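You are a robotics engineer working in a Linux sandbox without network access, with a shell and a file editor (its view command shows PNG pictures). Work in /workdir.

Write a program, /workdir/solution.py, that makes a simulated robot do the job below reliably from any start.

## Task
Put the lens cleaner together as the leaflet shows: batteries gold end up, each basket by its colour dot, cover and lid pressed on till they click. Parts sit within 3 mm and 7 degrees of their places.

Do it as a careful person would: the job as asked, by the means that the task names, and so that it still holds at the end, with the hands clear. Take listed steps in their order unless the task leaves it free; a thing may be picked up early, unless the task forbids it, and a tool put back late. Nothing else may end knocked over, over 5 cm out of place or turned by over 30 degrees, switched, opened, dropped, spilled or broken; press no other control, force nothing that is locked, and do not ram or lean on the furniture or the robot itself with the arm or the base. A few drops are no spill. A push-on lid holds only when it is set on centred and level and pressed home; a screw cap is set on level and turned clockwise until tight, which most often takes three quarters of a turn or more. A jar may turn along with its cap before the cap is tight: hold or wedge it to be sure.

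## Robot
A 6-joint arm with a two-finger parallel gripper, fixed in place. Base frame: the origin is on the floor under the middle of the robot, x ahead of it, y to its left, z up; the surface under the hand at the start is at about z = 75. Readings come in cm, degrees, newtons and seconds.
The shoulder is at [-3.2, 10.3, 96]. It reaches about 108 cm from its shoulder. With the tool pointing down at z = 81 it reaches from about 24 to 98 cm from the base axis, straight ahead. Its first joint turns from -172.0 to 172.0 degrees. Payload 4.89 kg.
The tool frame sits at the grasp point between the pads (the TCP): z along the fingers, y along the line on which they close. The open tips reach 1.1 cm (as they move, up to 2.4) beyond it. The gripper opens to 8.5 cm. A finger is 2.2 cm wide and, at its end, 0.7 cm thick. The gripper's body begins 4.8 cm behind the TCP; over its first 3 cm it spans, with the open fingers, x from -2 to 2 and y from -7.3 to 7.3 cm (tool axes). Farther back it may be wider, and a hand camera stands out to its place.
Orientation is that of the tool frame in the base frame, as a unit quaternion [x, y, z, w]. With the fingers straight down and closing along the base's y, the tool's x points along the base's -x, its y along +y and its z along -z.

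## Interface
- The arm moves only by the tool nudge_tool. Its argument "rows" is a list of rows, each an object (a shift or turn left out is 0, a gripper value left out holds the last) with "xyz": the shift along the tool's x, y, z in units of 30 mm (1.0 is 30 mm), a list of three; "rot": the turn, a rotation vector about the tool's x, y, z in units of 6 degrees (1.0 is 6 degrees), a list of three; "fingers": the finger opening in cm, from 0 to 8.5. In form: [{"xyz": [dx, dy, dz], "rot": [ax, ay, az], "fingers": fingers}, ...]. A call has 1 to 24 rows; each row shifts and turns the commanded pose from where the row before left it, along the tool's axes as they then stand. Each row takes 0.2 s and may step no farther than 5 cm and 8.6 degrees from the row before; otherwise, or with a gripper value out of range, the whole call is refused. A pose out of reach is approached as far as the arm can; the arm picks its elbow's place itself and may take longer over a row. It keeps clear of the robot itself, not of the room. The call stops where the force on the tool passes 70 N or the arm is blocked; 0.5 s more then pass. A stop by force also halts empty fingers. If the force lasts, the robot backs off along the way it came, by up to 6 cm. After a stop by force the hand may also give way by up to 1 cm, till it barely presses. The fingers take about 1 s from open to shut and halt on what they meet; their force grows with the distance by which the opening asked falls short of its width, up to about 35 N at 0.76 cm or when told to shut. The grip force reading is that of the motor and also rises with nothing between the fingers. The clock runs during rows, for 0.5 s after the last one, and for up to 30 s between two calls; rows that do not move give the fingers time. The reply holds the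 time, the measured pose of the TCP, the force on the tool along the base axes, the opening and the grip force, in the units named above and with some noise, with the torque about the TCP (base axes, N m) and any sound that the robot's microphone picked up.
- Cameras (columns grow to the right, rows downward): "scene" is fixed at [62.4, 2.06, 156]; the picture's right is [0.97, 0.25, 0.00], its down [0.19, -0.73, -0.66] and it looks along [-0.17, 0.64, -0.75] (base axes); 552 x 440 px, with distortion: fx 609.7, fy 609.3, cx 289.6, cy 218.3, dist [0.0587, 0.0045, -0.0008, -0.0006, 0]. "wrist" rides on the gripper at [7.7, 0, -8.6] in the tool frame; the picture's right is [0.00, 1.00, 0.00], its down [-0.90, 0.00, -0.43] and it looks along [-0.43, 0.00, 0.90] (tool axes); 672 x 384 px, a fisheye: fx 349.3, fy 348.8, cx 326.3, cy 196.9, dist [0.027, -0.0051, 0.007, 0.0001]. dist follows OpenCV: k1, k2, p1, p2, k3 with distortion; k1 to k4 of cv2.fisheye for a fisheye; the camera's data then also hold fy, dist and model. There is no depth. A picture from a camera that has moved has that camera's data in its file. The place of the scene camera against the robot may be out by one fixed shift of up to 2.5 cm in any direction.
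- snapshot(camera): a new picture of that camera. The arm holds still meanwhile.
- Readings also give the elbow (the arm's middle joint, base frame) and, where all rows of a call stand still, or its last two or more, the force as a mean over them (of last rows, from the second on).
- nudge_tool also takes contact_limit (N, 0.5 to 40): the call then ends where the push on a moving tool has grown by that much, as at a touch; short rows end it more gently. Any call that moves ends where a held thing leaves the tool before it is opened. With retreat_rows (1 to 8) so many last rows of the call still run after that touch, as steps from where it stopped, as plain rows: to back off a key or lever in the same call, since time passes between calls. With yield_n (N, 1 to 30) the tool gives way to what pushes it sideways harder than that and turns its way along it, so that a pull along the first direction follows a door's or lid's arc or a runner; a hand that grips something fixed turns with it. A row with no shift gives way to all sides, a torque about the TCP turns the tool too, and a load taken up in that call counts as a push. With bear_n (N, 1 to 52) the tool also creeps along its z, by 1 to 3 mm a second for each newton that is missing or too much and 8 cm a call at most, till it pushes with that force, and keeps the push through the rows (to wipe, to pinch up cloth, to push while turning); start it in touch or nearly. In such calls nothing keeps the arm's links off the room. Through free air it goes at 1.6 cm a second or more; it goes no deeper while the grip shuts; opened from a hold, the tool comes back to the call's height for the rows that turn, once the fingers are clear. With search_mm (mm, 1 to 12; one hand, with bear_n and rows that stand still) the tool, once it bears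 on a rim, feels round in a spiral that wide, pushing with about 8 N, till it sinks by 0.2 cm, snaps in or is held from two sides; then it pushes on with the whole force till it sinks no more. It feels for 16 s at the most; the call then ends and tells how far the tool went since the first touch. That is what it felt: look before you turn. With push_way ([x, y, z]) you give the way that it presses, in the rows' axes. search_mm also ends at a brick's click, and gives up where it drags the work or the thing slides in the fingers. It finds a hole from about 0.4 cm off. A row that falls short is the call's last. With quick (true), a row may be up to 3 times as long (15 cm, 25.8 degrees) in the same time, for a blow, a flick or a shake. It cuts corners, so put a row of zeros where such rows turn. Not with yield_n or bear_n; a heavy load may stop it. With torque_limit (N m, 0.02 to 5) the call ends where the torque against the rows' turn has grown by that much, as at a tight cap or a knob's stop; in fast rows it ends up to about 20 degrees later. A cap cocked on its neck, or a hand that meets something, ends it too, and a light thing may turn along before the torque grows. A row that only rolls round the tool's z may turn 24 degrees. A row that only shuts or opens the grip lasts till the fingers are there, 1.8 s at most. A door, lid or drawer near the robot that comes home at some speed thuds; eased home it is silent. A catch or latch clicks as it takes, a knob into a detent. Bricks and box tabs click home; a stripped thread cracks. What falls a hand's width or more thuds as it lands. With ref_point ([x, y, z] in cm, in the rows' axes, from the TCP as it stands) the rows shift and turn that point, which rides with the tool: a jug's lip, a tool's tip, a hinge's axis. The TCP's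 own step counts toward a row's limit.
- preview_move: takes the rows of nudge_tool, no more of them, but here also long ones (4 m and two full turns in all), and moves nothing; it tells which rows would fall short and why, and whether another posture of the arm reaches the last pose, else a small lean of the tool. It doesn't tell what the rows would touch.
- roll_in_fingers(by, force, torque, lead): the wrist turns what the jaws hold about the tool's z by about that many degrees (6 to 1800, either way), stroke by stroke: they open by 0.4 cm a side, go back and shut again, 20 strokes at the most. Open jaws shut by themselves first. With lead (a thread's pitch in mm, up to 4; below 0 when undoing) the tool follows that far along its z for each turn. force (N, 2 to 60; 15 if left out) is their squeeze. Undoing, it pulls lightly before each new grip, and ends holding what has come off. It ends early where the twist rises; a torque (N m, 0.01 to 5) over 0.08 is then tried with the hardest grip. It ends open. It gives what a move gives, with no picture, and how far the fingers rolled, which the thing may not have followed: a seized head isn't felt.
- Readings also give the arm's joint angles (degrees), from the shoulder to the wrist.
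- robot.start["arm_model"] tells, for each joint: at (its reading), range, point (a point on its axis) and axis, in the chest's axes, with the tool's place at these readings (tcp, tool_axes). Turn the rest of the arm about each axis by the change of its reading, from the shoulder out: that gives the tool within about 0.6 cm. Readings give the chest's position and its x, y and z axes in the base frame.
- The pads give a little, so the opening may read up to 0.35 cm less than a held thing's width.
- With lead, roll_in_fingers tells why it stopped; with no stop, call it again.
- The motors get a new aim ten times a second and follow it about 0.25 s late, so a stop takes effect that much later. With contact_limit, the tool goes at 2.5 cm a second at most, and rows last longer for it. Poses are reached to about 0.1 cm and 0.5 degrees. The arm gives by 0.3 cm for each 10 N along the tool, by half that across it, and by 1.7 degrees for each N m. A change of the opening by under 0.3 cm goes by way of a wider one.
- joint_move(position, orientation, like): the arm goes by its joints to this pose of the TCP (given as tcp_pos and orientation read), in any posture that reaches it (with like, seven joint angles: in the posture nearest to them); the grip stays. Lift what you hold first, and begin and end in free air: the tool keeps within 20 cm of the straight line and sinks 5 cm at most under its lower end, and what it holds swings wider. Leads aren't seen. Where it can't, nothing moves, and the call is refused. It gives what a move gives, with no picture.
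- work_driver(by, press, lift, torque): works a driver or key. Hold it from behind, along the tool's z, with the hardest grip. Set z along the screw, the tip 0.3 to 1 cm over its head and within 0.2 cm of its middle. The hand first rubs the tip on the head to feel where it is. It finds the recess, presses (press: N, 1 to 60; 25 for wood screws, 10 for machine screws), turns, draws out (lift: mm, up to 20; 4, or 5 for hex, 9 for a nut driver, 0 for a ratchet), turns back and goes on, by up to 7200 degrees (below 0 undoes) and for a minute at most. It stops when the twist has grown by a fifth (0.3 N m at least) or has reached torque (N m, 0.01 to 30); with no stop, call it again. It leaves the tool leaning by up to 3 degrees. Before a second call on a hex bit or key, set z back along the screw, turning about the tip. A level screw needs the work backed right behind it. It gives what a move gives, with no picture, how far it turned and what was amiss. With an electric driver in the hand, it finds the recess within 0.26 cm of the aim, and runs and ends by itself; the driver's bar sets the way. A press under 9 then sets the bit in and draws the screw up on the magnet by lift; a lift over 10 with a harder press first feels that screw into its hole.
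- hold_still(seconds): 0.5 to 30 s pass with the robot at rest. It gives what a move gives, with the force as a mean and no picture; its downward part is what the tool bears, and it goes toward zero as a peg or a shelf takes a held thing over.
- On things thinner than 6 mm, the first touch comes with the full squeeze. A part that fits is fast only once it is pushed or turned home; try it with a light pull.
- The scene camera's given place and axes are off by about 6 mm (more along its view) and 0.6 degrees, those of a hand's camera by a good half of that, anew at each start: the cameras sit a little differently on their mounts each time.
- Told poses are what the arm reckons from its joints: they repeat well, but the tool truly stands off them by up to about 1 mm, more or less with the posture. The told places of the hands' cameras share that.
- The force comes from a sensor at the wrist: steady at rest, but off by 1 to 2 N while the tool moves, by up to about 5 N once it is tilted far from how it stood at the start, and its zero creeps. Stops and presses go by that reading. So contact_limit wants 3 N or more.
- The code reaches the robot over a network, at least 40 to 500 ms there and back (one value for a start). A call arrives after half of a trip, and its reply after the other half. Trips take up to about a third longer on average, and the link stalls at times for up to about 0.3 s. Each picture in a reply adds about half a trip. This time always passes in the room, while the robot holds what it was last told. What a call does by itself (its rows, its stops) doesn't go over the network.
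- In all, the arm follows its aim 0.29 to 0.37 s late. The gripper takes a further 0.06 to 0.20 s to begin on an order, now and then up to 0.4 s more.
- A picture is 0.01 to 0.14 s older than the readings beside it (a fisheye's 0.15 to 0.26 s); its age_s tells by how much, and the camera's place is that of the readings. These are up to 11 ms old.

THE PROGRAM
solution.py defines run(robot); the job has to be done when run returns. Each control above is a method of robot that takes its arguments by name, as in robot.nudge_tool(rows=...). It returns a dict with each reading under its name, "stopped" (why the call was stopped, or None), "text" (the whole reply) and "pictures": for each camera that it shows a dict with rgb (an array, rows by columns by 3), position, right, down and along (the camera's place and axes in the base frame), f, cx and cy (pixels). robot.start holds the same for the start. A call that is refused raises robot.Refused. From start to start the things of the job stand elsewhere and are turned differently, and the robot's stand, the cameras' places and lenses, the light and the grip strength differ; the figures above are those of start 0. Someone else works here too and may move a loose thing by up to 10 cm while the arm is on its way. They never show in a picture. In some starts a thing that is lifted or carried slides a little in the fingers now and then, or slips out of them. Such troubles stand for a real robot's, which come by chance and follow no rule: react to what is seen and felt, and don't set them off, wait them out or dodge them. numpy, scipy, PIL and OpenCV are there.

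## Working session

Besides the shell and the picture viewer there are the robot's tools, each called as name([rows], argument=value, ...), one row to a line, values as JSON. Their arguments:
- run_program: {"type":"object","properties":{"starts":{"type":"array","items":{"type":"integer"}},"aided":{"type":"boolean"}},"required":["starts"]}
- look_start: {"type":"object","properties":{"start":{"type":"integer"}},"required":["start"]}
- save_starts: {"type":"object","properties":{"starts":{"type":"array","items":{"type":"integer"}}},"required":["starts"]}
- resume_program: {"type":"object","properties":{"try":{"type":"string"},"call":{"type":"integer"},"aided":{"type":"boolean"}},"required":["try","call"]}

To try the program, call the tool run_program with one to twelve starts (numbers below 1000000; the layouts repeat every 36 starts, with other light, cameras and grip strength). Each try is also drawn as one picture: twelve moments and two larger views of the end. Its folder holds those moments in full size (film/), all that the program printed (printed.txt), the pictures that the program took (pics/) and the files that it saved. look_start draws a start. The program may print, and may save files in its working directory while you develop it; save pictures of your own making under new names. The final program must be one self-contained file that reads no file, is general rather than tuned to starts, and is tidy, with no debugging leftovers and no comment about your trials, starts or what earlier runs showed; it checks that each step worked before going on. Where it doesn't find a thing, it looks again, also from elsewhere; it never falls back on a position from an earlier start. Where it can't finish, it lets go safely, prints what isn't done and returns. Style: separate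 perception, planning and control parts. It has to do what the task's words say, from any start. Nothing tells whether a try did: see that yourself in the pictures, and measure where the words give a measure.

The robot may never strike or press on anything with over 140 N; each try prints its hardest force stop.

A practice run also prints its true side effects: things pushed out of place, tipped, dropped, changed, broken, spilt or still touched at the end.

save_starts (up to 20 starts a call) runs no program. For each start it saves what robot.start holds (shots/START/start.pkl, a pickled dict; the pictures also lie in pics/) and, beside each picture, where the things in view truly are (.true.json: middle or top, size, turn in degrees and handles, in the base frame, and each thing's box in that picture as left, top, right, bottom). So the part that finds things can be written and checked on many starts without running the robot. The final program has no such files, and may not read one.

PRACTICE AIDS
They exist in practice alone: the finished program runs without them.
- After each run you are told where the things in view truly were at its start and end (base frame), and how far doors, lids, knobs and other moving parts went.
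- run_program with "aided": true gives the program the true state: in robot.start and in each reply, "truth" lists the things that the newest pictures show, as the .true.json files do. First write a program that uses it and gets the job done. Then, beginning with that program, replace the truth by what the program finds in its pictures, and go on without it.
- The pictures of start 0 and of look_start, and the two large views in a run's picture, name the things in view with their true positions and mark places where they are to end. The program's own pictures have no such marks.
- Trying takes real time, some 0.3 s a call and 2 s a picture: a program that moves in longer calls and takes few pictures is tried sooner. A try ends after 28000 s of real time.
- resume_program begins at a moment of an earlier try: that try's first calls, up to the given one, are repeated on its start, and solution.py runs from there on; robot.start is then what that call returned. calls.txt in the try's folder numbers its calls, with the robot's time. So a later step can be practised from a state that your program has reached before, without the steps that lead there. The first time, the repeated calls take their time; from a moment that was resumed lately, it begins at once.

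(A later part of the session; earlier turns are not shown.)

```bash
cd /workdir; cat src/24_scene.py src/30_body.py src/40_arm.py
```

```text
# =============================================================================
# Perception: keeping track of the scene
# =============================================================================

RESTING = (0.5, 0.5, 0.01, 0.15, 0.15, 5)   # how far a known thing may seem to have moved in one picture


def support(points, boards):
    """The height of the table, or of a board, under each point."""
    heights = np.full(points.shape[:-1], TABLE_Z)
    for board in boards:
        body = board.shape.body
        inside = (np.abs(apply(inverse(board.pose), points)) < body.half - 0.3)[..., :2].all(axis=-1)
        heights[inside] += body.top - body.bottom
    return heights


def settled(thing, boards):
    """The thing set square, and down on what is under it, where it is so to within what pictures can tell."""
    on_a_step = np.ptp(support(thing.hull, boards)) > 0
    if tilt(thing) < (4.5 if on_a_step else 6.5):
        thing = Thing(thing.shape, thing.pose @ pose(turn_onto(nearest_upright(thing), thing.pose[2, :3])))
    gap = (thing.hull[:, 2] - support(thing.hull, boards)).min() - thing.shape.feet
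    return thing.moved(pose(position=-gap * Z * (gap < 0.6)))


def slack_along(axes, shifts, turns):
    """A prior's spread, given along three axes."""
    return np.kron(np.eye(2), axes) * np.r_[shifts, turns]


def gripped(view, part, screens):
    """A part that the fingers have just shut on, in the tool frame."""
    closing = view.tool[:3, 1]
    facing = part.pose[:3, np.abs(closing @ part.pose[:3, :3]).argmax()]
    squared = Thing(part.shape, pose(turn_onto(facing * np.sign(facing @ closing), closing) @ part.pose[:3, :3],
                                     part.position - ((part.position - view.tool[:3, 3]) @ closing) * closing))
    level = unit(np.cross(closing, Z))
    slack = slack_along(np.column_stack([level, closing, np.cross(level, closing)]), (0.2, 0.1, 0.005), (0.2, 0.2, 1))
    fitted = fit([view], squared, screens, slack, NEAR)
    trace("gripped", view, [fitted], np.kron(np.eye(2), view.tool[:3, :3].T) @ step_between(squared.pose, fitted.pose), evidence([view], fitted, screens))
    proof = evidence([view], fitted, screens)
    return (fitted if proof.score > 0.5 and proof.samples > 20 else squared).moved(inverse(view.tool))


def still_held(view, held):
    """The held part as it now sits in the fingers: as before, sunk, or turned. None if it is not seen there."""
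    before, closing = held.moved(view.tool), view.tool[:3, 1]
    firm = np.diag([0.003] * 3 + [0.05] * 3)
    sinking = np.r_[0.5 * Z, 0, 0, 0]
    pivoting = 15 * np.r_[np.radians(np.cross(closing, before.position - apply(view.tool, 1.5 * Z))), closing]
    options = [fit([view], before, [], firm, FINE),
               fit([view], before, [], np.column_stack([3 * firm, sinking]), COARSE),
               fit([view], before, [], np.column_stack([6 * firm, sinking, pivoting]), COARSE)]
    scores = np.array([evidence([view], option, []).score for option in options])
    best = (scores - (0, 0.06, 0.11)).argmax()
    trace("held%d" % best, view, [options[best]], step_between(held.pose, inverse(view.tool) @ options[best].pose), scores)
    return options[best].moved(inverse(view.tool)) if scores[best] > 0.4 else None


class Scene:
    """What is known of the things on the table and in the hand."""

    def __init__(self):
        self.mount = Mount()
        self.centre = None    # the rough middle of the work
        self.housing, self.ground = None, None
        self.filled = []      # seats that have their part, which then counts as a piece of the housing
        self.unpressed = []   # those of them whose part may not be home yet
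        self.loose, self.boards = [], []
        self.last_seen = []   # the things as they stood before the latest survey
        self.held = None      # the part in the fingers, in the tool frame

    @property
    def things(self):
        return [self.housing] * bool(self.housing) + self.loose + self.boards

    @property
    def next_seats(self):
        """The empty seats of the first step that is not done."""
        return next(filter(None, ([seat for seat in step if seat not in self.filled] for step in STEPS)), [])

    @property
    def missing(self):
        """The shapes of the parts whose place is not known."""
        shapes = list(PARTS)
        for known in self.filled + self.loose + [self.held] * bool(self.held):
            shapes.remove(known.shape)
        return shapes

    @property
    def all_found(self):
        return bool(self.housing) and not self.missing and len(self.boards) == len(BOARDS)

    def screens(self, but=None):
        return boxes_of([thing for thing in self.things if thing is not but and thing.shape not in BOARDS])

    def seat_pose(self, seat):
        return self.housing.pose @ pose(position=seat.place)

    def set_filled(self, seats):
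        self.filled = seats
        self.housing.shape = housing_with(seats)

    def survey(self, views):
        """Finds everything anew in pictures from several places."""
        first = self.ground is None
        if first:
            seek_fingers(self.mount, views)
            calibrate(self.mount, views, [])
        votes, self.last_seen = Votes(views, self.centre, 50), self.things if self.housing else self.last_seen
        found = find(votes, [housing_with(self.filled)], [], self.last_seen)
        self.housing, self.loose = next(iter(found), None), []
        if not found:
            return
        if first:
            calibrate(self.mount, views, found)
        self.loose = find(votes, sorted(self.missing, key=lambda shape: -shape.body.half_x), found, self.last_seen)
        self.boards = find(votes, BOARDS[::-1], found + self.loose, self.last_seen)
        if first:
            calibrate(self.mount, views, found + self.loose)
        self.boards = [settled(board, []) for board in self.boards]
        for thing in found + self.loose:
            refitted = fit(views, settled(thing, self.boards), self.screens(but=thing), (0.5, 0.5, 0.01, 2, 2, 5), NEAR)
            thing.pose = settled(refitted, self.boards).pose
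        if len(self.boards) == len(BOARDS):
            self.centre = np.mean([board.position[:2] for board in self.boards], axis=0)
        self.ground = Ground(views, self.centre, self.things, self.ground)
        self.adopt_parts_on_seats()

    def adopt_parts_on_seats(self):
        """Counts loose parts that stand in their seats as fitted, but yet to be pressed."""
        for seat, part in itertools.product(self.next_seats, list(self.loose)):
            off = inverse(self.seat_pose(seat)) @ part.pose
            if part.shape is seat.shape and norm(off[:2, 3]) < 0.2 and -0.4 < off[2, 3] < 0.4 and angle(off[:3, 2], Z) < 7:
                self.loose.remove(part)
                self.set_filled(self.filled + [seat])
                self.unpressed.append(seat)

    def confirm(self, view, thing):
        """Refines a known thing's pose from one picture; False if it is no longer there."""
        screens = self.screens(but=thing) + boxes_of([self.held.moved(view.tool)] if self.held else [])
        fitted = fit([view], thing, screens, RESTING, COARSE)
        proof = evidence([view], fitted, screens)
        trace("confirm", view, [fitted], step_between(thing.pose, fitted.pose), proof)
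        if proof.score > 0.5:
            thing.pose = fitted.pose
        return proof.score > 0.5

    def shows_seated(self, view, seat):
        """Whether a picture shows a part on its seat."""
        screens = boxes_of([Thing(housing_with([other for other in self.filled if other is not seat]), self.housing.pose)])
        expected = Thing(seat.shape, self.seat_pose(seat))
        fitted = fit([view], expected, screens, (0.008, 0.008, 0.03, 0.5, 0.5, 1), COARSE)
        off = step_between(expected.pose, fitted.pose)
        trace("seated", view, [fitted], off, evidence([view], fitted, screens))
        return evidence([view], fitted, screens).score > 0.42 and norm(off[:3]) < 0.3 and norm(off[3:]) < 6


# =============================================================================
# Planning: the arm's body
# =============================================================================

@dataclass
class Postures:
    """How the arm stands for each of several tool poses."""
    stretch: np.ndarray   # how much farther the arm could reach
    roll: np.ndarray      # angle of the last joint
    swing: np.ndarray     # 1 with the wrist square, 0 where its axes line up
    links: np.ndarray     # middles of spheres that fill the wrist and the forearm


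class Kinematics:
    """The arm in the posture that it starts in: elbow up, wrist down."""
    LINK_RADIUS = 4.8

    def __init__(self, start):
        model, chest = start["arm_model"], pose(np.transpose(start["chest axes"]), start["chest position"])
        points, axes = apply(chest, model["point"]), np.array(model["axis"]) @ chest[:3, :3].T
        to_tool = apply(chest, model["tcp"]) - points[5]
        self.base = points[0]
        self.upper_arm, self.forearm = norm(np.cross([points[3] - points[1], points[4] - points[3]], axes[1]))
        self.offset, self.wrist, self.hand = (points[5] - self.base) @ axes[1], abs(to_tool @ axes[5]), to_tool @ axes[6]
        self.roll_limit = model["range"][6][1]

    def postures(self, tools):
        sideways, along = tools[:, :3, 0], tools[:, :3, 2]
        last = tools[:, :3, 3] - self.hand * along - self.base
        bearing = np.arctan2(last[:, 1], last[:, 0]) - np.arcsin((self.offset / norm(last[:, :2])).clip(max=1))
        normal = np.outer(np.cos(bearing), Y) - np.outer(np.sin(bearing), X)
        forward = unit(np.cross(along, normal))
        middle = last - self.wrist * forward
        first = middle - self.offset * normal
        span = norm(first)
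        bend = ((span ** 2 + self.forearm ** 2 - self.upper_arm ** 2) / (2 * span * self.forearm)).clip(-1, 1)[:, None]
        to_elbow = np.sqrt(1 - bend ** 2) * np.cross(unit(first), normal) - bend * unit(first)
        links = [last, last - 2.5 * along, middle, middle - 2.5 * forward, (middle + last) / 2, (first + middle) / 2]
        links += [first + length * to_elbow for length in (0, 6, 12, 18, 24)]
        roll = np.arctan2((np.cross(sideways, forward) * along).sum(axis=1), -(sideways * forward).sum(axis=1))
        return Postures(self.upper_arm + self.forearm - span, np.degrees(roll), norm(np.cross(along, normal)),
                        self.base + np.stack(links, axis=1))

    def outward(self, position):
        return unit((position - self.base) * [1, 1, 0])

    def tool_at(self, position, along=-Z, roll=0.0):
        """The tool pose with this place, direction of the fingers and angle of the last joint."""
        tool = pose(turn_onto(-Z, along) @ turn(Y * 180), position)
        return tool @ pose(turn(Z * (roll - self.postures(tool[None]).roll[0])))

    def between(self, start, end, spacing):
        """Poses on the way between two, with the last joint turning the way that its range allows."""
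        rolls = self.postures(np.array([start, end])).roll
        step = end - start
        count = int(max(norm(step[:3, 3]) / spacing, (abs(rolls[1] - rolls[0]) + angle(start[:3, 2], end[:3, 2])) / 6)) + 1
        return [self.tool_at((start + share * step)[:3, 3], (start + share * step)[:3, 2], np.interp(share, (0, 1), rolls))
                for share in np.arange(1, count + 1) / count]


CAMERA = np.array([7.7, 0, -8.6])
# Spheres (x, y, z, radius) that fill the gripper's body and the camera, in the tool frame.
HAND_SPHERES = np.array([(0, y, -6.8, 2.1) for y in (-2, 0, 2)] + [(0, 0, z, 4.1) for z in (-11, -14, -17, -20)]
                        + [(8.2, y, -10.0, 2.4) for y in (-1, 1)] + [(5, 0, -11.5, 2.3), (-4, 0, -9.5, 2.2)])


@lru_cache(maxsize=None)
def finger_points(*openings):
    """Points all over the fingers at these openings, in the tool frame."""
    points = []
    for box in itertools.chain(*map(finger_boxes, openings)):
        spacing = 0.75 if box.top > 0 else 1.3
        points += [box.middle + offset for offset in itertools.product(
            *(np.linspace(-half, half, int(2 * half / spacing) + 2) for half in box.half))]
    return np.array(points)


def carried(tools, points):
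    """Points of the tool frame at each of several tool poses."""
    return points @ tools[:, :3, :3].transpose(0, 2, 1) + tools[:, None, :3, 3]


# =============================================================================
# Control: the arm
# =============================================================================

class Setback(Exception):
    """A step did not go as planned."""


class Arm:
    """Moves the tool to poses in the base frame."""
    ROW_SHIFT, ROW_TURN, MOST_ROWS = 3.0, 6.0, 24
    GIVE = 0.03   # cm for each newton along the tool

    def __init__(self, robot):
        self.robot, self.reading = robot, robot.start
        self.aim = self.tool   # the commanded pose, from which the next row goes on
        self.sounds = ""

    @property
    def tool(self):
        return pose(Rotation.from_quat(self.reading["orientation"]).as_matrix(), self.reading["tcp_pos"])

    @property
    def opening(self):
        return float(np.clip(self.reading["gripper_width"], 0, FULL_OPENING))

    def nudge(self, rows, **options):
        """Runs rows; False if they were cut short."""
        for first in range(0, len(rows), self.MOST_ROWS):
            try:
                self.reading = self.robot.nudge_tool(rows=rows[first:first + self.MOST_ROWS], **options)
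            except self.robot.Refused as refusal:
                self.aim = self.tool
                raise Setback(f"a move was refused: {refusal}") from refusal
            self.sounds += str(self.reading.get("heard", ""))
            trace("nudge", None, None, {k: v for k, v in self.reading.items() if k not in ("truth", "pictures")}, options, self.aim, len(rows))
            if self.reading["stopped"]:
                self.aim = self.tool
                return False
        return True

    def rows_to(self, target, stride):
        step = step_between(self.aim, target)
        count = int(max(norm(step[:3]) / stride, norm(step[3:]) / 8)) + 1
        rows = []
        for _ in range(count):
            shift, rotation = step.reshape(2, 3) @ self.aim[:3, :3] / count
            rows.append({"xyz": (shift / self.ROW_SHIFT).tolist(), "rot": (rotation / self.ROW_TURN).tolist()})
            self.aim = stepped(self.aim, step / count)
        return rows

    def follow(self, tools, fingers=None, stride=4.5, **options):
        """Goes through these poses and comes to rest; False if it did not get there."""
        rows = [row for tool in tools for row in self.rows_to(tool, stride)] + [{}, {}]
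        if fingers is not None and abs(fingers - self.opening) > 0.3:
            rows[min(2, len(rows) - 3)]["fingers"] = float(fingers)
            rows += [{}] * (9 - len(rows))
        finished = self.nudge(rows, **options)
        off = step_between(self.aim, self.tool)
        self.aim = stepped(self.aim, off if norm(off[:3]) > 0.22 else off / 2)   # small misses are half friction
        return finished and norm(off[:3]) < 1.5

    def shift(self, by, **options):
        return self.follow([shifted(self.aim, by)], **options)

    def set_fingers(self, opening):
        self.nudge([{"fingers": float(np.clip(opening, 0, FULL_OPENING))}, {}, {}])

    def press_down(self, force, **options):
        """Pushes straight down with a force, then eases off without moving."""
        self.nudge([{}] * 7, bear_n=force, push_way=(-self.aim[2, :3]).tolist(), **options)
        self.aim = shifted(self.tool, -self.GIVE * max(self.reading["force"][2], 0) * Z)
        self.follow([self.tool], stride=0.3)
```

```bash
cd /workdir; cat src/31_plan.py; cat dev/tail.py dev/build.sh dev/log.py dev/sum.py dev/show.py
```

```text
# =============================================================================
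# Planning: grasps, transfers and routes
# =============================================================================

HOVER = 4.5           # how far back from a grasp the hand looks at the part
TRAVEL_HEIGHTS = (3.0, 4.5, 6.0, 7.5, 10.5, 17.5, 29.5)   # over the table; a load goes as low as it can
SAFE_HEIGHT = 30.0    # over the table, for the tool where the heights of things are not known
ELBOW_ROOM = 32.0     # how far to the side of the work the arm may go
TAKING = [(2.0, 0.0), (1.2, 0.5), (0.7, 2.0)]   # how much wider than a part the fingers may open, with the cost
LETTING_GO = [(0.9, 0.0)]
ON_A_SIDE = [turn(axis * tip) for axis in (X, Y) for tip in (-90, 90)]


@dataclass
class Grasp:
    tool: np.ndarray   # the tool's pose in the part's frame
    width: float
    cost: float = 0.0


@dataclass
class Reach:
    """One end of a transfer: the poses of tool and part, and how wide the fingers open there."""
    cost: float = np.inf
    tool: np.ndarray = None
    part: np.ndarray = None
    opening: float = None


@dataclass
class Transfer:
    """Taking a part to a seat, or, with no seat, to a place from which it is better taken anew."""
    cost: float = np.inf
    part: Thing = None
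    grasp: Grasp = None
    pick: Reach = None
    put: Reach = None
    seat: Seat = None


def cheapest(options):
    return min(options, key=lambda option: option.cost)


def shortfall(value, enough, least):
    """A cost that is 0 from enough up, 1 at least, and endless below that."""
    return np.where(value < least, np.inf, np.square(((enough - value) / (enough - least)).clip(0)))


def slanted(*slants):
    """Orientations of the tool that point down but for these slants about the closing axis, either way."""
    return [(abs(slant), turn(Y * (180 - slant))) for slant in sorted({*slants, *np.negative(slants)})]


def grasps_from(body, face):
    """Grasps of a body from the side that this rotation of its frame calls up."""
    half = np.abs(face.T) @ body.half
    on_a_line = body.is_round and abs(face[2, 1]) < 0.5
    if on_a_line:   # the inset is how far the tips reach past the middle of the grip
        styles = itertools.product(slanted(0, 8, 16, 25, 35, 45, 55, 65, 78, 90), (0.7, 0.3, -0.1), [0])
    else:
        styles = [*itertools.product(slanted(0, 8, 16, 25, 35, 45, 55, 65), [0.7], [0]),
                  *itertools.product(slanted(0), [0.7], (-0.8, 0.8))]
    for ((slant, rotation), inset, aside), depth in itertools.product(styles, (0.45, 0.95, 1.3, 1.8, 2.4, 3.0)):
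        grip = Z * (half[2] - depth + np.abs(rotation[2]) @ (1.1, 0, inset))
        on_pad = (np.outer(np.arange(-half[2], half[2], 0.02), Z) - grip) @ rotation
        touching = 0.02 * np.sum((np.abs(on_pad[:, 0]) < 1.1) & (on_pad[:, 2] < inset)) + 0.3 * (not on_a_line)
        cost = 5 * shortfall(touching, 1.55, 0.6) + slant / 150 + 0.5 * (0.7 - inset) + 0.1 * depth + 4 * abs(aside)
        if cost < np.inf and depth < 2 * half[2] + 0.3:
            tcp = grip + aside * half[0] * X + rotation[:, 2] * (inset - tip_reach(2 * half[1]))
            yield Grasp(pose(face, body.middle) @ pose(rotation, tcp), round(2 * half[1], 2), cost)


@lru_cache(maxsize=None)
def grasps(shape):
    """All ways to take a shape, the surest first."""
    if shape.is_round:
        faces = [turn(X * tip) for tip in ((0, 180) if shape is BATTERY else (0, 90, 180))]
    else:
        faces = [face @ turn(Z * spin) for face in [np.eye(3), turn(X * 180)] + ON_A_SIDE for spin in (0, 90)]
    return sorted((grasp for face in faces for grasp in grasps_from(shape.body, face)), key=lambda grasp: grasp.cost)


def alike(shape, frame):
    """The poses in which a shape looks just as it does in this one."""
    spins = (0, 180)
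    if shape.is_round:
        spins = np.arange(0, 360, 15) + (heading(frame[2]) if abs(frame[2, 2]) < 0.997 else 0)
    return frame @ np.array([pose(turn(Z * spin)) for spin in spins])


def backed_off(tool, distance):
    return tool @ pose(position=-distance * Z)


def close_together(first, second):
    step = step_between(first, second)
    return norm(step[:3]) < 1.2 and norm(step[3:]) < 18


def spheres_of(held):
    """The spheres of the hand, with the points of what it holds."""
    if held is None:
        return HAND_SPHERES
    return np.vstack([HAND_SPHERES, np.pad(apply(held.pose, held.shape.hull), ((0, 0), (0, 1)))])


class Planner:
    REGRASP_COST = 3.5   # of putting a part down and taking it again
    LYING_COST = 12.0    # of having to stand it up after that
    HIGHEST_COST = 150.0

    def __init__(self, kinematics, scene):
        self.kinematics, self.scene = kinematics, scene
        self.failed = []   # tool poses at which taking a part went wrong

    def gaps(self, points, radii, ignore):
        """For each row of spheres, the least gap to the table and to the known things."""
        gaps = points[..., 2] - TABLE_Z - radii
        low = gaps < 8
        near, spare, least = points[low], np.broadcast_to(radii, gaps.shape)[low], gaps[low]
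        for thing in self.scene.things:
            close = norm(near - thing.position) < norm(thing.shape.body.half) + spare + 2
            if thing is not ignore and close.any():
                least[close] = np.minimum(least[close], thing.distance(near[close]) - spare[close])
        gaps[low] = least
        return gaps.min(axis=1)

    def clutter_cost(self, points, radii):
        ground = self.scene.ground
        if ground is None:
            return 0.0
        room = np.minimum(ground.distance(points) - radii, (ELBOW_ROOM - ground.beside(points) - radii) / 3)
        return np.square((3 - room.min(axis=1)).clip(0))

    def body_cost(self, tools, ignore=None, held=None):
        """The cost of nearing the end of the arm's reach, or of bringing arm, hand or load near anything."""
        postures, spheres = self.kinematics.postures(tools), spheres_of(held)
        points = np.hstack([carried(tools, spheres[:, :3]), postures.links])
        radii = np.r_[spheres[:, 3], np.full(postures.links.shape[1], self.kinematics.LINK_RADIUS)]
        return (2 * shortfall(postures.stretch, 2.5, 0.5) + shortfall(postures.swing, 0.7, 0.4)
                + shortfall(self.kinematics.roll_limit - np.abs(postures.roll), 25, 6)
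                + 2 * shortfall(self.gaps(points, radii, ignore), 1.5, 0.2) + self.clutter_cost(points, radii))

    def finger_cost(self, tools, openings, ignore=None):
        points = carried(tools, finger_points(*np.round(openings, 1)))
        return 2.5 * shortfall(self.gaps(points, 0.0, ignore), 0.5, 0.1) + self.clutter_cost(points, -1.0)

    def reach(self, places, grasp, ignore, margins, limit=np.inf, extra=0.0):
        """The best of several places of a part for the hand to be at with this grasp, if one costs under limit."""
        tools = places @ grasp.tool
        costs = (extra + 3 * (1 + tools[:, 2, 2]) + shortfall(-np.abs(tools[:, 2, 1]), 0, -0.6)
                 + shortfall(-tools[:, 2, 2], 0.5, 0.3) + 0.8 * np.square(self.kinematics.postures(tools).roll / 120))
        backed = backed_off(tools, HOVER)
        for at in (tools, backed, pose(position=6 * Z) @ tools):
            costs[costs < limit] += self.body_cost(at[costs < limit], ignore)
        best = Reach()
        for margin, risk in margins:
            opening, totals = min(grasp.width + margin, FULL_OPENING), costs + risk
            for at, openings in ((tools, (grasp.width, opening)), ((tools + backed) / 2, (opening,))):
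                totals[totals < limit] += self.finger_cost(at[totals < limit], openings, ignore)
            if (totals < limit).any():
                limit, index = totals.min(), totals.argmin()
                best = Reach(limit, tools[index], places[index], opening)
        return best

    def reach_seat(self, seat, grasp, ignore=None, limit=np.inf):
        """The best way to bring a part to its seat, or to let it go a little above where that is allowed."""
        best = Reach()
        for drop in np.arange(0, seat.drop + 0.01, 0.3):
            places = alike(seat.shape, shifted(self.scene.seat_pose(seat), drop * Z))
            option = self.reach(places, grasp, ignore, LETTING_GO, min(limit, best.cost) - drop)
            best = cheapest([best, replace(option, cost=option.cost + drop)])
        return best

    def over_seat(self, seat, put, height):
        """The tool pose of a way to put a part, with the part this high over its seat."""
        return shifted(put.tool, (self.scene.seat_pose(seat)[2, 3] + height - put.part[2, 3]) * Z)

    def doubt(self, part, tools):
        """The cost of grasps like those that went wrong, and of seeing a round part only end on."""
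        sight = unit(carried(backed_off(tools, HOVER), CAMERA[None])[:, 0] - part.position)
        costs = 3.0 * part.shape.is_round * (np.abs(sight @ part.pose[:3, 2]) > 0.98)
        for failed in self.failed:
            similar = (tools[:, :3, :3] * failed[:3, :3]).sum(axis=(1, 2)) > 2.85
            costs += 3.0 * (similar & (norm(tools[:, :3, 3] - failed[:3, 3]) < 2))
        return costs

    def transfer(self, part, put_with, seat=None, limit=np.inf):
        """The cheapest grasp for taking a part and putting it down as put_with(grasp, limit) finds best."""
        best, places = Transfer(), alike(part.shape, part.pose)
        for grasp in itertools.takewhile(lambda grasp: grasp.cost < limit, grasps(part.shape)):
            pick = self.reach(places, grasp, part, TAKING, limit - grasp.cost, self.doubt(part, places @ grasp.tool))
            put = put_with(grasp, limit=limit - grasp.cost - pick.cost) if pick.cost < np.inf else Reach()
            if put.cost < np.inf:
                limit = grasp.cost + pick.cost + put.cost
                best = Transfer(limit, part, grasp, pick, put, seat)
        return best

    def free_spots(self, shape, near, ignore=None):
        """Up to four flat places for a part on the table or a board, with room round them and in easy reach."""
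        ground, boards = self.scene.ground, self.scene.boards
        heights = support(ground.cells, boards)
        flat = sum(ndimage.distance_transform_edt(ground.table & level) for level in (heights > TABLE_Z, heights == TABLE_Z))
        places = ground.cells + (heights - TABLE_Z)[..., None] * Z
        room = np.min([box.distance(apply(inverse(thing.pose), places)) for thing in self.scene.things
                       for box in thing.shape.solids[thing in boards:] if thing is not ignore]
                      + [0.6 * ground.distance(places + 6 * Z)], axis=0)
        size = norm(shape.body.half)
        costs = (4 * shortfall(room - size, 9, 1) + 2 * shortfall(flat - size, 3, 0.8) + norm(places - near) / 60
                 + np.square((np.abs(norm((places - self.kinematics.base)[..., :2]) - 68) / 14).clip(1))
                 + 3 * shortfall(ndimage.distance_transform_edt(ground.table), 10, 3))
        spots = []
        while len(spots) < 4 and costs.min() < np.inf:
            spots.append(places.reshape(-1, 3)[costs.argmin()])
            costs[norm(places - spots[-1]) < 7] = np.inf
        return spots

    def rests(self, shape, faces, spots):
        """Poses of a shape at these spots, on one of these faces and any way round, and the cost of taking each anew."""
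        poses = np.reshape([pose(turn(Z * spin) @ face, spot - (shape.hull @ face[2]).min() * Z)
                            for face in faces for spot in spots for spin in range(0, 360, 30)], (-1, 4, 4))
        from_top = np.reshape([self.kinematics.tool_at(rest[:3, 3] + Z, -rest[:3, 2] - 1.1 * Z) for rest in poses], (-1, 4, 4))
        costs = self.body_cost(from_top) + self.body_cost(backed_off(from_top, HOVER))
        return poses, costs.clip(max=10) + 0.3 * np.abs(poses[:, 2, :3]) @ shape.body.half

    def reach_table(self, shape, grasp, near):
        """The best way to put a held part on a free spot: upright if that can be done."""
        spots, options = self.free_spots(shape, near), []
        for faces, extra in (([np.eye(3)], 0), (ON_A_SIDE, self.LYING_COST), ([turn(X * 180)], 2 * self.LYING_COST)):
            places, costs = self.rests(shape, faces, spots)
            options.append(self.reach(places, grasp, None, LETTING_GO, extra=costs + extra))
        return cheapest(options)

    def reach_top(self, seat):
        """The best way to set the finger tips on a part that is on its seat."""
        body, places = seat.shape.body, alike(seat.shape, self.scene.seat_pose(seat))
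        opening = 1.5 * (body.half_x > 1)
        options = []
        for (_, rotation), spin in itertools.product(slanted(0, 12, 24), range(0, 180, 30)):
            edge = tip_reach(opening) * Z - 1.1 * np.sign(round(rotation[2, 0], 6)) * X
            tool = pose(turn(Z * spin)) @ pose(rotation, body.top * Z - rotation @ edge)
            options.append(self.reach(places, Grasp(tool, opening), self.scene.housing, [(0.0, 0.0)]))
        return cheapest(options)

    def next_transfer(self, seats):
        """The best transfer toward filling one of these seats; it has no part if there is none."""
        pairs = [(part, seat) for seat in seats for part in self.scene.loose if part.shape is seat.shape]
        best = Transfer(self.HIGHEST_COST)
        for part, seat in pairs:
            best = cheapest([best, self.transfer(part, partial(self.reach_seat, seat, ignore=part), seat, best.cost)])
        for part, seat in dict(pairs).items():
            if best.cost > self.REGRASP_COST:
                best = cheapest([best, self.by_way_of_table(part, seat, best.cost)])
        return best

    def by_way_of_table(self, part, seat, limit):
        """The best transfer of a part to a free spot, with the cost of going on from there added."""
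        seating = 20.0
        for grasp in itertools.takewhile(lambda grasp: grasp.cost < seating, grasps(part.shape)):
            seating = min(seating, grasp.cost + self.reach_seat(seat, grasp, part, seating - grasp.cost).cost)
        best, spots = Transfer(), self.free_spots(part.shape, part.position, part)
        for faces, extra in (([np.eye(3)], 0), (ON_A_SIDE, self.LYING_COST)):
            onward = seating + self.REGRASP_COST + extra
            places, costs = self.rests(part.shape, faces, spots)
            put_with = partial(self.reach, places, ignore=part, margins=LETTING_GO, extra=costs)
            option = self.transfer(part, put_with, None, min(limit, best.cost) - onward)
            best = cheapest([best, replace(option, cost=option.cost + onward)])
        return best

    def above(self, tool, height):
        """The tool pose raised to a height over the table, and drawn in as far as the arm's reach demands."""
        tool = shifted(tool, max(0, TABLE_Z + height - tool[2, 3]) * Z)
        while self.kinematics.postures(tool[None]).stretch[0] < 0.8:
            tool = shifted(tool, -0.5 * self.kinematics.outward(tool[:3, 3]))
        return tool

    def polar(self, outward, swing, radius, height):
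        """The upright tool pose at a radius from the arm's base, swung round from a direction."""
        return self.kinematics.tool_at(self.kinematics.base * [1, 1, 0] + radius * turn(Z * swing) @ outward + (TABLE_Z + height) * Z)

    def swung(self, tool, swing):
        return self.polar(self.kinematics.outward(tool[:3, 3]), swing, 40, 35)

    def survey_rounds(self, variation):
        """Poses to look at the work from: six over it, then six more round it. Each variation lies a little aside."""
        nearer, sideways = 2.5 * (1 - np.cos(2.4 * variation)), 6 * np.sin(2.4 * variation)
        for stations in ([(20, -24), (20, -5), (20, 14), (0, 14), (0, -5), (0, -24)],
                         [(-8, -32), (14, -34), (10, -16, 20), (10, 4, 20), (12, 30), (-8, 4)]):
            middle = np.r_[self.scene.centre - self.kinematics.base[:2], 0]
            yield [self.station(unit(middle), np.degrees((aside + sideways) / norm(middle)),
                                np.clip(norm(middle) - inward, 40, 82) - nearer, *height) for inward, aside, *height in stations]

    def station(self, outward, swing, radius, height=SAFE_HEIGHT):
        """A pose to look from: at this place, or higher and nearer if the hand has no room there."""
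        if self.scene.ground is None:
            return self.polar(outward, swing, radius, SAFE_HEIGHT)
        tools = np.array([self.polar(outward, swing, radius - back, height + back) for back in range(0, 18, 2)])
        costs = self.body_cost(tools, held=self.scene.held) + self.finger_cost(tools, (FULL_OPENING,))
        return tools[np.argmin(costs + np.arange(len(tools)))]

    def route(self, start, end, openings, held=None):
        """Tool poses from start to end, up and over what stands between; None if no way is clear."""
        hand = np.vstack([spheres_of(held), np.pad(finger_points(round(min(openings), 1)), ((0, 0), (0, 1)))])

        def raised(tool, height, inward):
            lowest = (apply(tool, hand[:, :3])[:, 2] - hand[:, 3]).min()
            return shifted(tool, max(0, TABLE_Z + height - lowest) * Z - inward * self.kinematics.outward(tool[:3, 3]))

        best_cost, best = np.inf, None
        detours = itertools.product(TRAVEL_HEIGHTS[0 if held else 3:], (0, 4, 15), (0, 4, 15))
        for height, first, last in [(0, 0, 0)] * bool(norm(end[:3, 3] - start[:3, 3]) < 3) + list(detours):
            cost = 0.08 * (height + first + last)
            if cost < best_cost:
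                stops = [start, raised(start, height, min(first, 4)), raised(start, height, first),
                         raised(end, height, last), raised(end, height, min(last, 4)), end]
                tools = np.array([tool for here, there in zip(stops, stops[1:]) if np.abs(there - here).max() > 1e-6
                                  for tool in self.kinematics.between(here, there, 2.5 if held else 4)] or [end])
                costs = self.body_cost(tools, held=held) + self.finger_cost(tools, openings)
                cost += 0.5 * costs[:-1].sum()
                if cost < best_cost:
                    best_cost, best = cost, list(tools)
        return best




# ---- development only ----
import pickle as _pickle, traceback as _tb
_LOG, _PICS = [], []
def trace(tag, view, things, *data):
    index = None
    if view is not None:
        if not hasattr(view, "_index"):
            view._index = len(_PICS)
            _PICS.append(dict(png=cv2.imencode(".png", (view.rgb * 255).round().astype(np.uint8))[1], told=view.told, tool=view.tool, opening=view.opening, focal=view.focal, centre=view.centre, dist=view.distortion, truth=_TRUTH[0], load=view.load and (view.load.shape.name, view.load.pose)))
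        index = (view._index, view.mount.correction.copy())
    data = [(round(float(d.score), 2), round(float(d.edges), 2), round(float(d.colour), 2), d.samples) if isinstance(d, Evidence) else d for d in data]
    _LOG.append((tag, index, [(t.shape.name, [tuple(getattr(p, k) for k in ("half_x", "half_y", "radius", "bottom", "top", "x", "y")) for p in t.shape.solids], t.pose.copy()) for t in things or []], data))
_run = run
_TRUTH = [None]
class _Proxy:
    def __init__(self, robot): self.r = robot
    def __getattr__(self, k): return getattr(self.r, k)
    def snapshot(self, **k):
        reply = self.r.snapshot(**k); _TRUTH[0] = reply.get("truth"); return reply
def run(robot):
    try:
        _run(_Proxy(robot))
    except Exception:
        print(_tb.format_exc()[-700:])
    finally:
        _pickle.dump((_LOG, _PICS), open("log.pkl", "wb"))
#!/bin/bash
# build.sh [final]
cd /workdir
if [ "$1" = final ]; then cat src/*.py | grep -v '^ *trace(' > solution.py; else cat src/*.py dev/tail.py $1 > solution.py; fi
python -c "import solution" && wc -l solution.py; rm -rf __pycache__
# log.py run [first last] [-n] [tags=a,b]
from lib import *
LOG,view,things=load(sys.argv[1]);nums=[int(a) for a in sys.argv[2:] if a.isdigit()] or [0,9999]
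tags=[a[5:].split(',') for a in sys.argv if a.startswith('tags=')]
for i,(tag,ix,ts,data) in enumerate(LOG):
    if not nums[0]<=i<=nums[1] or (tags and not any(tag.startswith(t) for t in tags[0])): continue
    if tag=='look' and not tags: continue
    if tag=='nudge':
        r,o,aim,n=data
        extra={k:v for k,v in r.items() if k not in ('stopped','text','time_s','tcp_pos','orientation','force','ft_torque','gripper_width','gripper_force','joint angles','elbow','chest position','chest axes','mean force') and not k.startswith(('joints allow','stopped'))}
        if '-n' in sys.argv or r['stopped'] or extra or 'bear_n' in o: print(i,' n',n,'t%.0f'%r['time_s'],fmt(np.array(r['tcp_pos'])),'F',r.get('mean force',r['force']),'w',r['gripper_width'],{k:v for k,v in o.items() if k!='push_way'} or '',(r['stopped'] or '').replace('stopped in','').replace('the force on the tool changed by as much as was asked','TOUCH').split('; the commanded')[0][:110],extra or '')
    else: print(i,tag,ts[0][0] if ts else '',*map(fmt,data))
# compact summary of runs
from lib import *
for d in sys.argv[1:]:
  for f in sorted(glob.glob(f'/workdir/runs/{d}')):
    LOG,view,things=load(f.split('/')[-1]);o=[]
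    for i,(tag,ix,ts,data) in enumerate(LOG):
        if tag=='plan': o.append('| %d %s%s%s'%(i,SH[data[0]].colour,'' if data[1] else '>T',' c%.0f t%.0f/%.0f'%(data[2],data[4],data[5]) if data[2]>3 else ''))
        elif tag=='lowered': o.append('%.1f'%(data[0][2]-data[1]))
        elif tag=='searched': o.append('S(%.2f %.1f)'%(norm(data[0][:2]),data[0][2]))
        elif tag=='pressed' and not data[1]: o.append('nosnap')
        elif tag in('held1','held2') and (norm(data[0][:3])>.1 or norm(data[0][3:])>2): o.append('%s(%.1f %.0f)'%(tag,norm(data[0][:3]),norm(data[0][3:])))
        elif tag=='SETBACK': o.append('!!%d %s'%(i,data[0][-22:]))
        elif tag=='survey' and (data[0] or data[1]<2): o.append('survey%d-%s-%d'%(i,data[0],data[1]))
        elif tag=='nudge' and data[0]['stopped'] and 'as was asked' not in data[0]['stopped'] and 'it sank' not in data[0]['stopped']: o.append('STOP%d(%s z%.0f)'%(i,data[0]['stopped'].split(': ')[1][:24],data[0]['tcp_pos'][2]))
        if tag.startswith('held') and max(data[1])<.5: o.append('low%d:%.2f'%(i,max(data[1])))
        if tag in('confirm','seated') and data[1][0]<.58: o.append('low-%s%d:%.2f'%(tag[:4],i,data[1][0]))
    print(f[14:],*o)
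# show.py run scale idx...   -> dev/a.png
from lib import *
LOG,view,things=load(sys.argv[1]);ims=[];sc=float(sys.argv[2])
for i in map(int,sys.argv[3:]):
    tag,ix,ts,data=LOG[i];im=draw(view(ix),things(ts))
    if sc>=1.5: im=im[:700,300:1010]
    im=cv2.resize(im,None,fx=sc/2,fy=sc/2,interpolation=cv2.INTER_AREA);cv2.putText(im,f'{i} {tag}',(3,14),0,.5,(0,255,255));ims.append(im)
c=2 if sc!=1.5 else 3
while len(ims)>1 and len(ims)%c: ims.append(ims[0]*0)
cv2.imwrite('dev/a.png',np.vstack([np.hstack(ims[i:i+c]) for i in range(0,len(ims),c)]))
```

```bash
cd /workdir; python dev/log.py 011_start7 108 170 | cut -c1-220; echo; python dev/log.py 011_start12 48 54 | cut -c1-200; echo; python dev/log.py 011_start16 128 150 | cut -c1-220; cat dev/lib.py
```

```text
108 seated red basket [-0.02 0.01 -0.05 -0.5 -1.6 -0.0] (0.77, 0.82, 0.99, 60)
110 confirm blue basket [0.04 0.01 0.00 0.0 0.0 1.4] (0.72, 0.76, 0.98, 69)
112 plan  blue basket True 4.18 2.48 32.47 55.31
115 gripped blue basket [0.07 -0.03 -0.04 -0.5 -0.0 -1.0] (0.62, 0.68, 0.98, 39)
119 held0 blue basket [0.00 -0.00 0.00 0.0 -0.0 -0.0] [0.49 0.51 0.53]
120 confirm housing [0.03 0.05 0.01 0.0 0.3 0.0] (0.7, 0.73, 0.96, 111)
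122  n 10 t208 [62.19 65.13 83.23] F [0.3, -1.9, 0.5] w 2.48 {'contact_limit': 6.0}  row 6: TOUCH 
123 lowered  [0.02 -0.05 1.98 0.1 -0.1 -0.1] 0.90
126 held0 blue basket [0.00 -0.00 0.00 0.0 -0.0 -0.0] [0.49 0.51 0.51]
127 confirm housing [0.02 -0.03 0.02 0.0 0.0 -0.1] (0.68, 0.7, 0.96, 110)
129  n 10 t215 [62.09 65.15 83.18] F [0.7, -1.0, 0.1] w 2.48 {'contact_limit': 6.0}  row 6: TOUCH 
130 lowered  [-0.10 0.00 1.91 0.2 0.2 0.1] 0.90
131  n 7 t219 [62.01 65.12 81.69] F [-0.27, -1.76, 3.64] w 2.48 {'bear_n': 6.0, 'search_mm': 3}  row 7: it sank and bears again, or is held from two sides {'the tool went since the first touch': [-0.11, -0.05, -1.48]}
133 searched  [-0.18 -0.03 0.43 0.1 -0.6 0.2]
136 confirm housing [-0.03 0.03 0.01 0.0 0.1 -0.0] (0.73, 0.75, 0.99, 162)
137 seated blue basket [0.00 0.00 0.00 0.0 0.0 0.0] (0.0, 0.0, 0.8, 0)
138 SETBACK  the blue basket is not on its seat
152 survey housing [] 2 [60.97 62.33]
154 confirm housing [-0.02 0.01 -0.01 0.1 0.0 0.2] (0.65, 0.67, 0.94, 197)
156  n 7 t255 [63.46 65.60 82.65] F [-1.6, -1.53, 5.81] w 1.44 {'bear_n': 6.0}  
159 confirm housing [-0.05 0.03 -0.01 0.1 -0.1 -0.0] (0.66, 0.68, 0.94, 196)
160 seated blue basket [0.00 0.02 0.12 -1.1 0.2 -0.0] (0.83, 0.88, 0.99, 63)
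162 confirm tank lid [-0.03 -0.00 0.01 0.2 -0.2 0.3] (0.82, 0.85, 0.99, 91)
164 plan  tank lid True 1.79 4.10 15.99 16.09
167 gripped tank lid [-0.06 -0.00 0.01 0.1 -0.5 0.0] (0.66, 0.69, 0.99, 71)
170 held1 tank lid [0.01 0.00 -0.03 0.1 -0.1 0.0] [0.70 0.77 0.80]

48 confirm housing [0.00 0.01 -0.02 0.0 0.1 -0.0] (0.86, 0.87, 0.97, 260)
49 seated battery [0.00 -0.00 0.03 0.1 0.5 -0.0] (0.64, 0.74, 0.87, 25)
51 confirm battery cover [-0.02 0.13 -0.02 -0.0 0.0 -0.5] (0.48, 0.49, 0.89, 119)
52 SETBACK  the battery cover is not where it was

130 confirm housing [-0.01 -0.00 0.01 -0.1 -0.2 -0.1] (0.75, 0.76, 0.94, 226)
131 seated blue basket [-0.01 -0.00 -0.00 -0.2 -0.9 -0.0] (0.84, 0.9, 0.99, 61)
134 confirm tank lid [0.03 0.03 -0.01 -0.1 -0.0 0.2] (0.86, 0.9, 0.99, 87)
136 plan  tank lid True 1.77 4.10 0.09 0.25
139 gripped tank lid [0.00 -0.02 0.00 0.0 0.1 -0.4] (0.79, 0.84, 0.99, 71)
143 held0 tank lid [-0.00 0.00 0.00 -0.0 -0.0 0.0] [0.71 0.73 0.75]
144 confirm housing [0.01 0.04 0.00 -0.1 -0.1 0.0] (0.84, 0.88, 0.93, 92)
147 held0 tank lid [0.00 0.00 0.00 0.0 0.0 0.0] [0.69 0.71 0.71]
148 confirm housing [0.10 0.02 -0.01 0.2 0.1 -0.0] (0.74, 0.77, 0.94, 112)
import glob,pickle,time,sys
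import numpy as np
np.set_printoptions(suppress=True,linewidth=200,precision=3)
for _f in sorted(glob.glob('/workdir/src/*.py')): exec(compile(open(_f).read(),_f,'exec'))
def draw(view,things,sc=2,screens=None):
    im=cv2.resize((view.rgb[...,::-1]*255).astype(np.uint8),None,fx=sc,fy=sc,interpolation=cv2.INTER_CUBIC)
    for t in things:
        p,_,o=visible_edges(view,t,boxes_of([u for u in things if u is not t and u.shape not in BOARDS]))
        for u,k in zip(view.project(p),o): cv2.circle(im,tuple(np.round((u+.5)*sc-.5).astype(int)),1,(0,255,255) if k else (255,0,255),-1)
    if view.tool is not None:
        for u in view.project(apply(view.tool,finger_strips(view.opening)[0])): cv2.circle(im,tuple(np.round((u+.5)*sc-.5).astype(int)),1,(0,255,0),-1)
        m=cv2.resize(view.silhouette(view.hand,0).astype(np.uint8),None,fx=sc,fy=sc)
        cv2.drawContours(im,cv2.findContours(m,cv2.RETR_LIST,cv2.CHAIN_APPROX_NONE)[0],-1,(255,128,0),1)
    return im
TN={'housing':'lens cleaner housing','battery':'green battery','red basket':'red lens basket','blue basket':'blue lens basket','wide board':'first lens cleaner parts board','ringed board':'second lens cleaner parts board'}
def err(t,T):
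    c=[u for u in T if u['name']==TN.get(t.shape.name,t.shape.name)]
    if not c: return None
    p=apply(t.pose,[0,0,{'housing':2,'ringed board':.5}.get(t.shape.name,0)])
    u=min(c,key=lambda u:norm(p-u['centre']))
    return p-u['centre'],angle(t.pose[:3,2],Z)-u['tilt'],0 if t.shape.is_round else wrapped((heading(t.pose[:3,0])-u['yaw'])*(1 if t.shape.name=="housing" else 2))/(1 if t.shape.name=="housing" else 2),u
NOM=pose(Rotation.from_euler('ZXY',[90.05,-25.5,.07],degrees=True).as_matrix(),[7.66,-.045,-8.59])
SH={s.name:s for s in PARTS+BOARDS+[HOUSING]}
def survey_data(s):
    L=pickle.load(open(f'/workdir/runs/006_start{s}/log.pkl','rb'));m=Mount()
    T=sum([l['truth'] for l in L],[])
    V=[View(l['pictures']['wrist'],m,pose(Rotation.from_quat(l['last']['orientation']).as_matrix(),l['last']['tcp_pos']),l['last']['gripper_width']) for l in L]
    rel=np.array([step_between(NOM,inverse(v.tool)@v.told) for v in V])
    for v in V: v.tool=v.told@inverse(stepped(NOM,rel.mean(0)))
    m.correction,F,c=pickle.load(open(f'/workdir/dev/f{s}.pkl','rb'))
    return V,[Thing(SH[n],p) for n,p in F],c,T
def trace(*a): pass
def load(d):
    LOG,PICS=pickle.load(open(glob.glob(f'/workdir/runs/{d}/log.pkl')[0],'rb'))
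    def view(ix):
        p=PICS[ix[0]];m=Mount();m.correction=ix[1].copy();T=p['told']
        v=View(dict(rgb=cv2.imdecode(p['png'],1),right=T[:3,0],down=T[:3,1],along=T[:3,2],position=T[:3,3],f=p['focal'][0],fy=p['focal'][1],cx=p['centre'][0],cy=p['centre'][1],dist=p['dist'],model='fisheye'),m,p['tool'],p['opening'],p.get('load') and Thing(SH[p['load'][0]],p['load'][1]));v.truth=p.get('truth');return v
    things=lambda ts:[Thing(SH[n] if len(so)==len(SH[n].solids) and Prism(*so[0])==SH[n].body else replace(SH[n],solids=[Prism(*q) for q in so]),P) for n,so,P in ts]
    return LOG,view,things
def fmt(d):
    if isinstance(d,np.ndarray): return '['+' '.join('%.2f'%x if i<3 else '%.1f'%x for i,x in enumerate(d.ravel()))+']'
    if isinstance(d,(float,np.floating)): return '%.2f'%d
    return str(d)
def surveys(d):
    LOG,view,things=load(d);V=[];out=[]
    for i,l in enumerate(LOG):
        if l[0]=='look': V.append(l[1][0])
        elif l[0]=='survey':
            W=[view((k,l[1][1])) for k in V]
            for w in W: w.mount=W[0].mount
            yield i,W,things(l[2]),l[3][2]
        elif l[0]!='nudge': V=[]
def ground_im(G,T,k=3):
    im=cv2.applyColorMap((G.heights*9).clip(0,255).astype(np.uint8),cv2.COLORMAP_JET);im[G.heights==0]=0;im[(G.heights==0)&G.table]=(60,60,60)
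    im=cv2.resize(im,None,fx=k,fy=k,interpolation=0)
    for u in T:
        if 'yaw' not in u: continue
        P=pose(turn(Z*u['yaw']),u['centre']);q=apply(P,np.array([[1,1,0],[1,-1,0],[-1,-1,0],[-1,1,0]])*u['size']/2)
        cv2.polylines(im,[((q[:,:2]-G.corner+.5)[:,::-1]*k).astype(np.int32)],True,(255,255,255))
    return im
def scene_at(d,idx,nfilled):
    """scene as of the last survey before log index idx, with the first nfilled seats filled"""
    i,W,T,c=[s for s in surveys(d) if s[0]<=idx][-1];sc=Scene();sc.housing=T[0];sc.boards=[t for t in T if t.shape in BOARDS];sc.ground=Ground(W,c,T)
    seats=[s for st in STEPS for s in st];sc.housing=Thing(HOUSING,T[0].pose);sc.set_filled(seats[:nfilled] if isinstance(nfilled,int) else [seats[k] for k in nfilled])
    sc.loose=[t for t in T if t.shape in PARTS and t.shape in [s.shape for s in seats if s not in sc.filled]]
    K=Kinematics(pickle.load(open('/workdir/shots/%d/start.pkl'%(int(d.split('start')[1])%36),'rb')))
    return sc,Planner(K,sc),W
def pl(P,t):
    f=lambda r:'%.1f t%.0f r%.0f st%.1f'%(r.cost,angle(r.tool[:3,2],-Z),P.kinematics.postures(r.tool[None]).roll[0],P.kinematics.postures(r.tool[None]).stretch[0])
    return 'NONE' if t.part is None else ' '.join([t.part.shape.colour,'seat' if t.seat else 'REST','%.1f g%.1f w%.1f'%(t.cost,t.grasp.cost,t.grasp.width),'| pick',f(t.pick),'| put',f(t.put),str(t.put.part[:3,3].round()),'%.0f'%t.put.part[2,2]])
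```

```bash
cd /workdir; python dev/log.py 011_start16 140 185 -n | cut -c1-200; python dev/show.py 011_start7 1 119 137 160; cp dev/a.png dev/b.png;  python dev/show.py 011_start12 2 51
```

```text
140  n 5 t238 [47.85 69.21 81.71] F [-0.1, 0.08, -0.92] w 4.13   
141  n 30 t244 [35.24 51.07 85.41] F [-0.4, 0.1, -0.4] w 4.13   
142  n 30 t246 [33.51 48.58 84.08] F [-0.16, 0.3, -0.43] w 4.13   
143 held0 tank lid [-0.00 0.00 0.00 -0.0 -0.0 0.0] [0.71 0.73 0.75]
144 confirm housing [0.01 0.04 0.00 -0.1 -0.1 0.0] (0.84, 0.88, 0.93, 92)
145  n 34 t252 [33.55 48.65 85.43] F [0.0, -0.2, -1.1] w 4.13   
146  n 34 t255 [33.53 48.64 84.11] F [0.18, 0.14, -0.4] w 4.13   
147 held0 tank lid [0.00 0.00 0.00 0.0 0.0 0.0] [0.69 0.71 0.71]
148 confirm housing [0.10 0.02 -0.01 0.2 0.1 -0.0] (0.74, 0.77, 0.94, 112)
149  n 34 t261 [33.50 48.64 85.36] F [0.1, 0.4, -0.4] w 4.13   
150  n 34 t264 [33.53 48.65 84.09] F [0.3, 0.26, -0.19] w 4.13   
151 held0 tank lid [-0.00 0.00 0.00 -0.0 -0.0 0.0] [0.72 0.73 0.75]
152 confirm housing [-0.09 -0.03 0.00 -0.1 -0.2 0.0] (0.83, 0.87, 0.91, 92)
153  n 35 t270 [33.49 48.61 85.42] F [-0.1, 0.0, -0.7] w 4.13   
154  n 35 t273 [33.49 48.62 84.14] F [-0.03, 0.31, 0.0] w 4.13   
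155 held0 tank lid [0.00 0.00 0.00 0.0 0.0 0.0] [0.67 0.68 0.70]
156 confirm housing [0.09 0.01 -0.01 0.2 0.1 -0.1] (0.73, 0.76, 0.94, 112)
157  n 22 t279 [49.04 41.81 79.83] F [0.17, 0.4, 0.03] w 4.13   
158 held0 tank lid [-0.00 0.00 0.00 0.0 0.0 0.0] [0.82 0.83 0.84]
159  n 3 t281 [49.07 41.82 79.13] F [0.01, 0.36, 0.12] w 4.13   
160  n 11 t283 [49.05 41.80 77.90] F [-0.1, 0.4, 0.6] w 4.13 {'contact_limit': 4.0}  row 9: TOUCH 
161  n 3 t285 [49.05 41.79 77.90] F [0.04, 0.11, 0.2] w 5.4   
162  n 5 t287 [49.03 41.79 82.35] F [-0.15, -0.16, -0.28] w 5.4   
163  n 9 t291 [49.03 41.79 82.44] F [0.04, -0.32, -0.28] w 6.08   
164 confirm tank lid [-0.01 0.00 -0.01 -0.0 0.1 -0.2] (0.88, 0.92, 0.99, 87)
165  n 3 t294 [49.04 41.80 81.46] F [-0.08, 0.24, 0.32] w 6.08   
166 plan  tank lid True 1.60 4.10 0.10 0.24
167  n 11 t297 [49.07 41.80 77.97] F [0.18, 0.03, -0.18] w 6.08 {'contact_limit': 6.0}  
168  n 3 t299 [49.07 41.80 77.98] F [0.16, 0.15, 0.08] w 4.08   
169 gripped tank lid [-0.02 -0.01 0.00 -0.0 0.2 -0.1] (0.79, 0.83, 0.99, 69)
170  n 5 t301 [49.03 41.78 80.95] F [0.01, 0.09, -0.65] w 4.08   
171  n 20 t306 [33.64 48.65 84.17] F [0.09, 0.33, -0.08] w 4.08   
172 held0 tank lid [0.00 0.00 0.00 0.0 0.0 0.0] [0.71 0.74 0.75]
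173 confirm housing [-0.10 -0.02 -0.00 -0.2 -0.2 0.1] (0.83, 0.86, 0.93, 94)
174  n 3 t308 [33.50 48.61 83.56] F [0.1, -0.08, 0.04] w 4.08   
175  n 13 t311 [33.43 48.65 81.94] F [0.3, 0.2, -0.7] w 4.08 {'contact_limit': 6.0}  row 12: TOUCH {'heard': 'snap'}
176 lowered  [-0.05 -0.05 0.15 0.2 0.2 -0.1] 0.00
177  n 7 t313 [33.47 48.67 81.88] F [-2.12, -2.79, 14.54] w 4.08 {'bear_n': 16.0}  
178  n 4 t315 [33.48 48.68 81.88] F [-0.55, -1.07, 4.9] w 4.08   
179 pressed  [0.00 -0.02 0.09 0.2 0.3 -0.1] snap
180  n 3 t317 [33.47 48.68 81.89] F [0.03, 0.04, -0.13] w 5.0   
181  n 6 t319 [33.46 48.67 86.20] F [-0.01, -0.2, -0.29] w 5.0   
182 confirm housing [0.00 0.02 -0.00 -0.1 -0.0 -0.0] (0.88, 0.9, 0.93, 195)
183 seated tank lid [-0.00 0.00 -0.00 0.1 0.2 -0.2] (0.86, 0.9, 0.99, 87)
184  n 7 t322 [33.44 48.72 96.87] F [-0.32, -0.29, -0.34] w 4.97   
```

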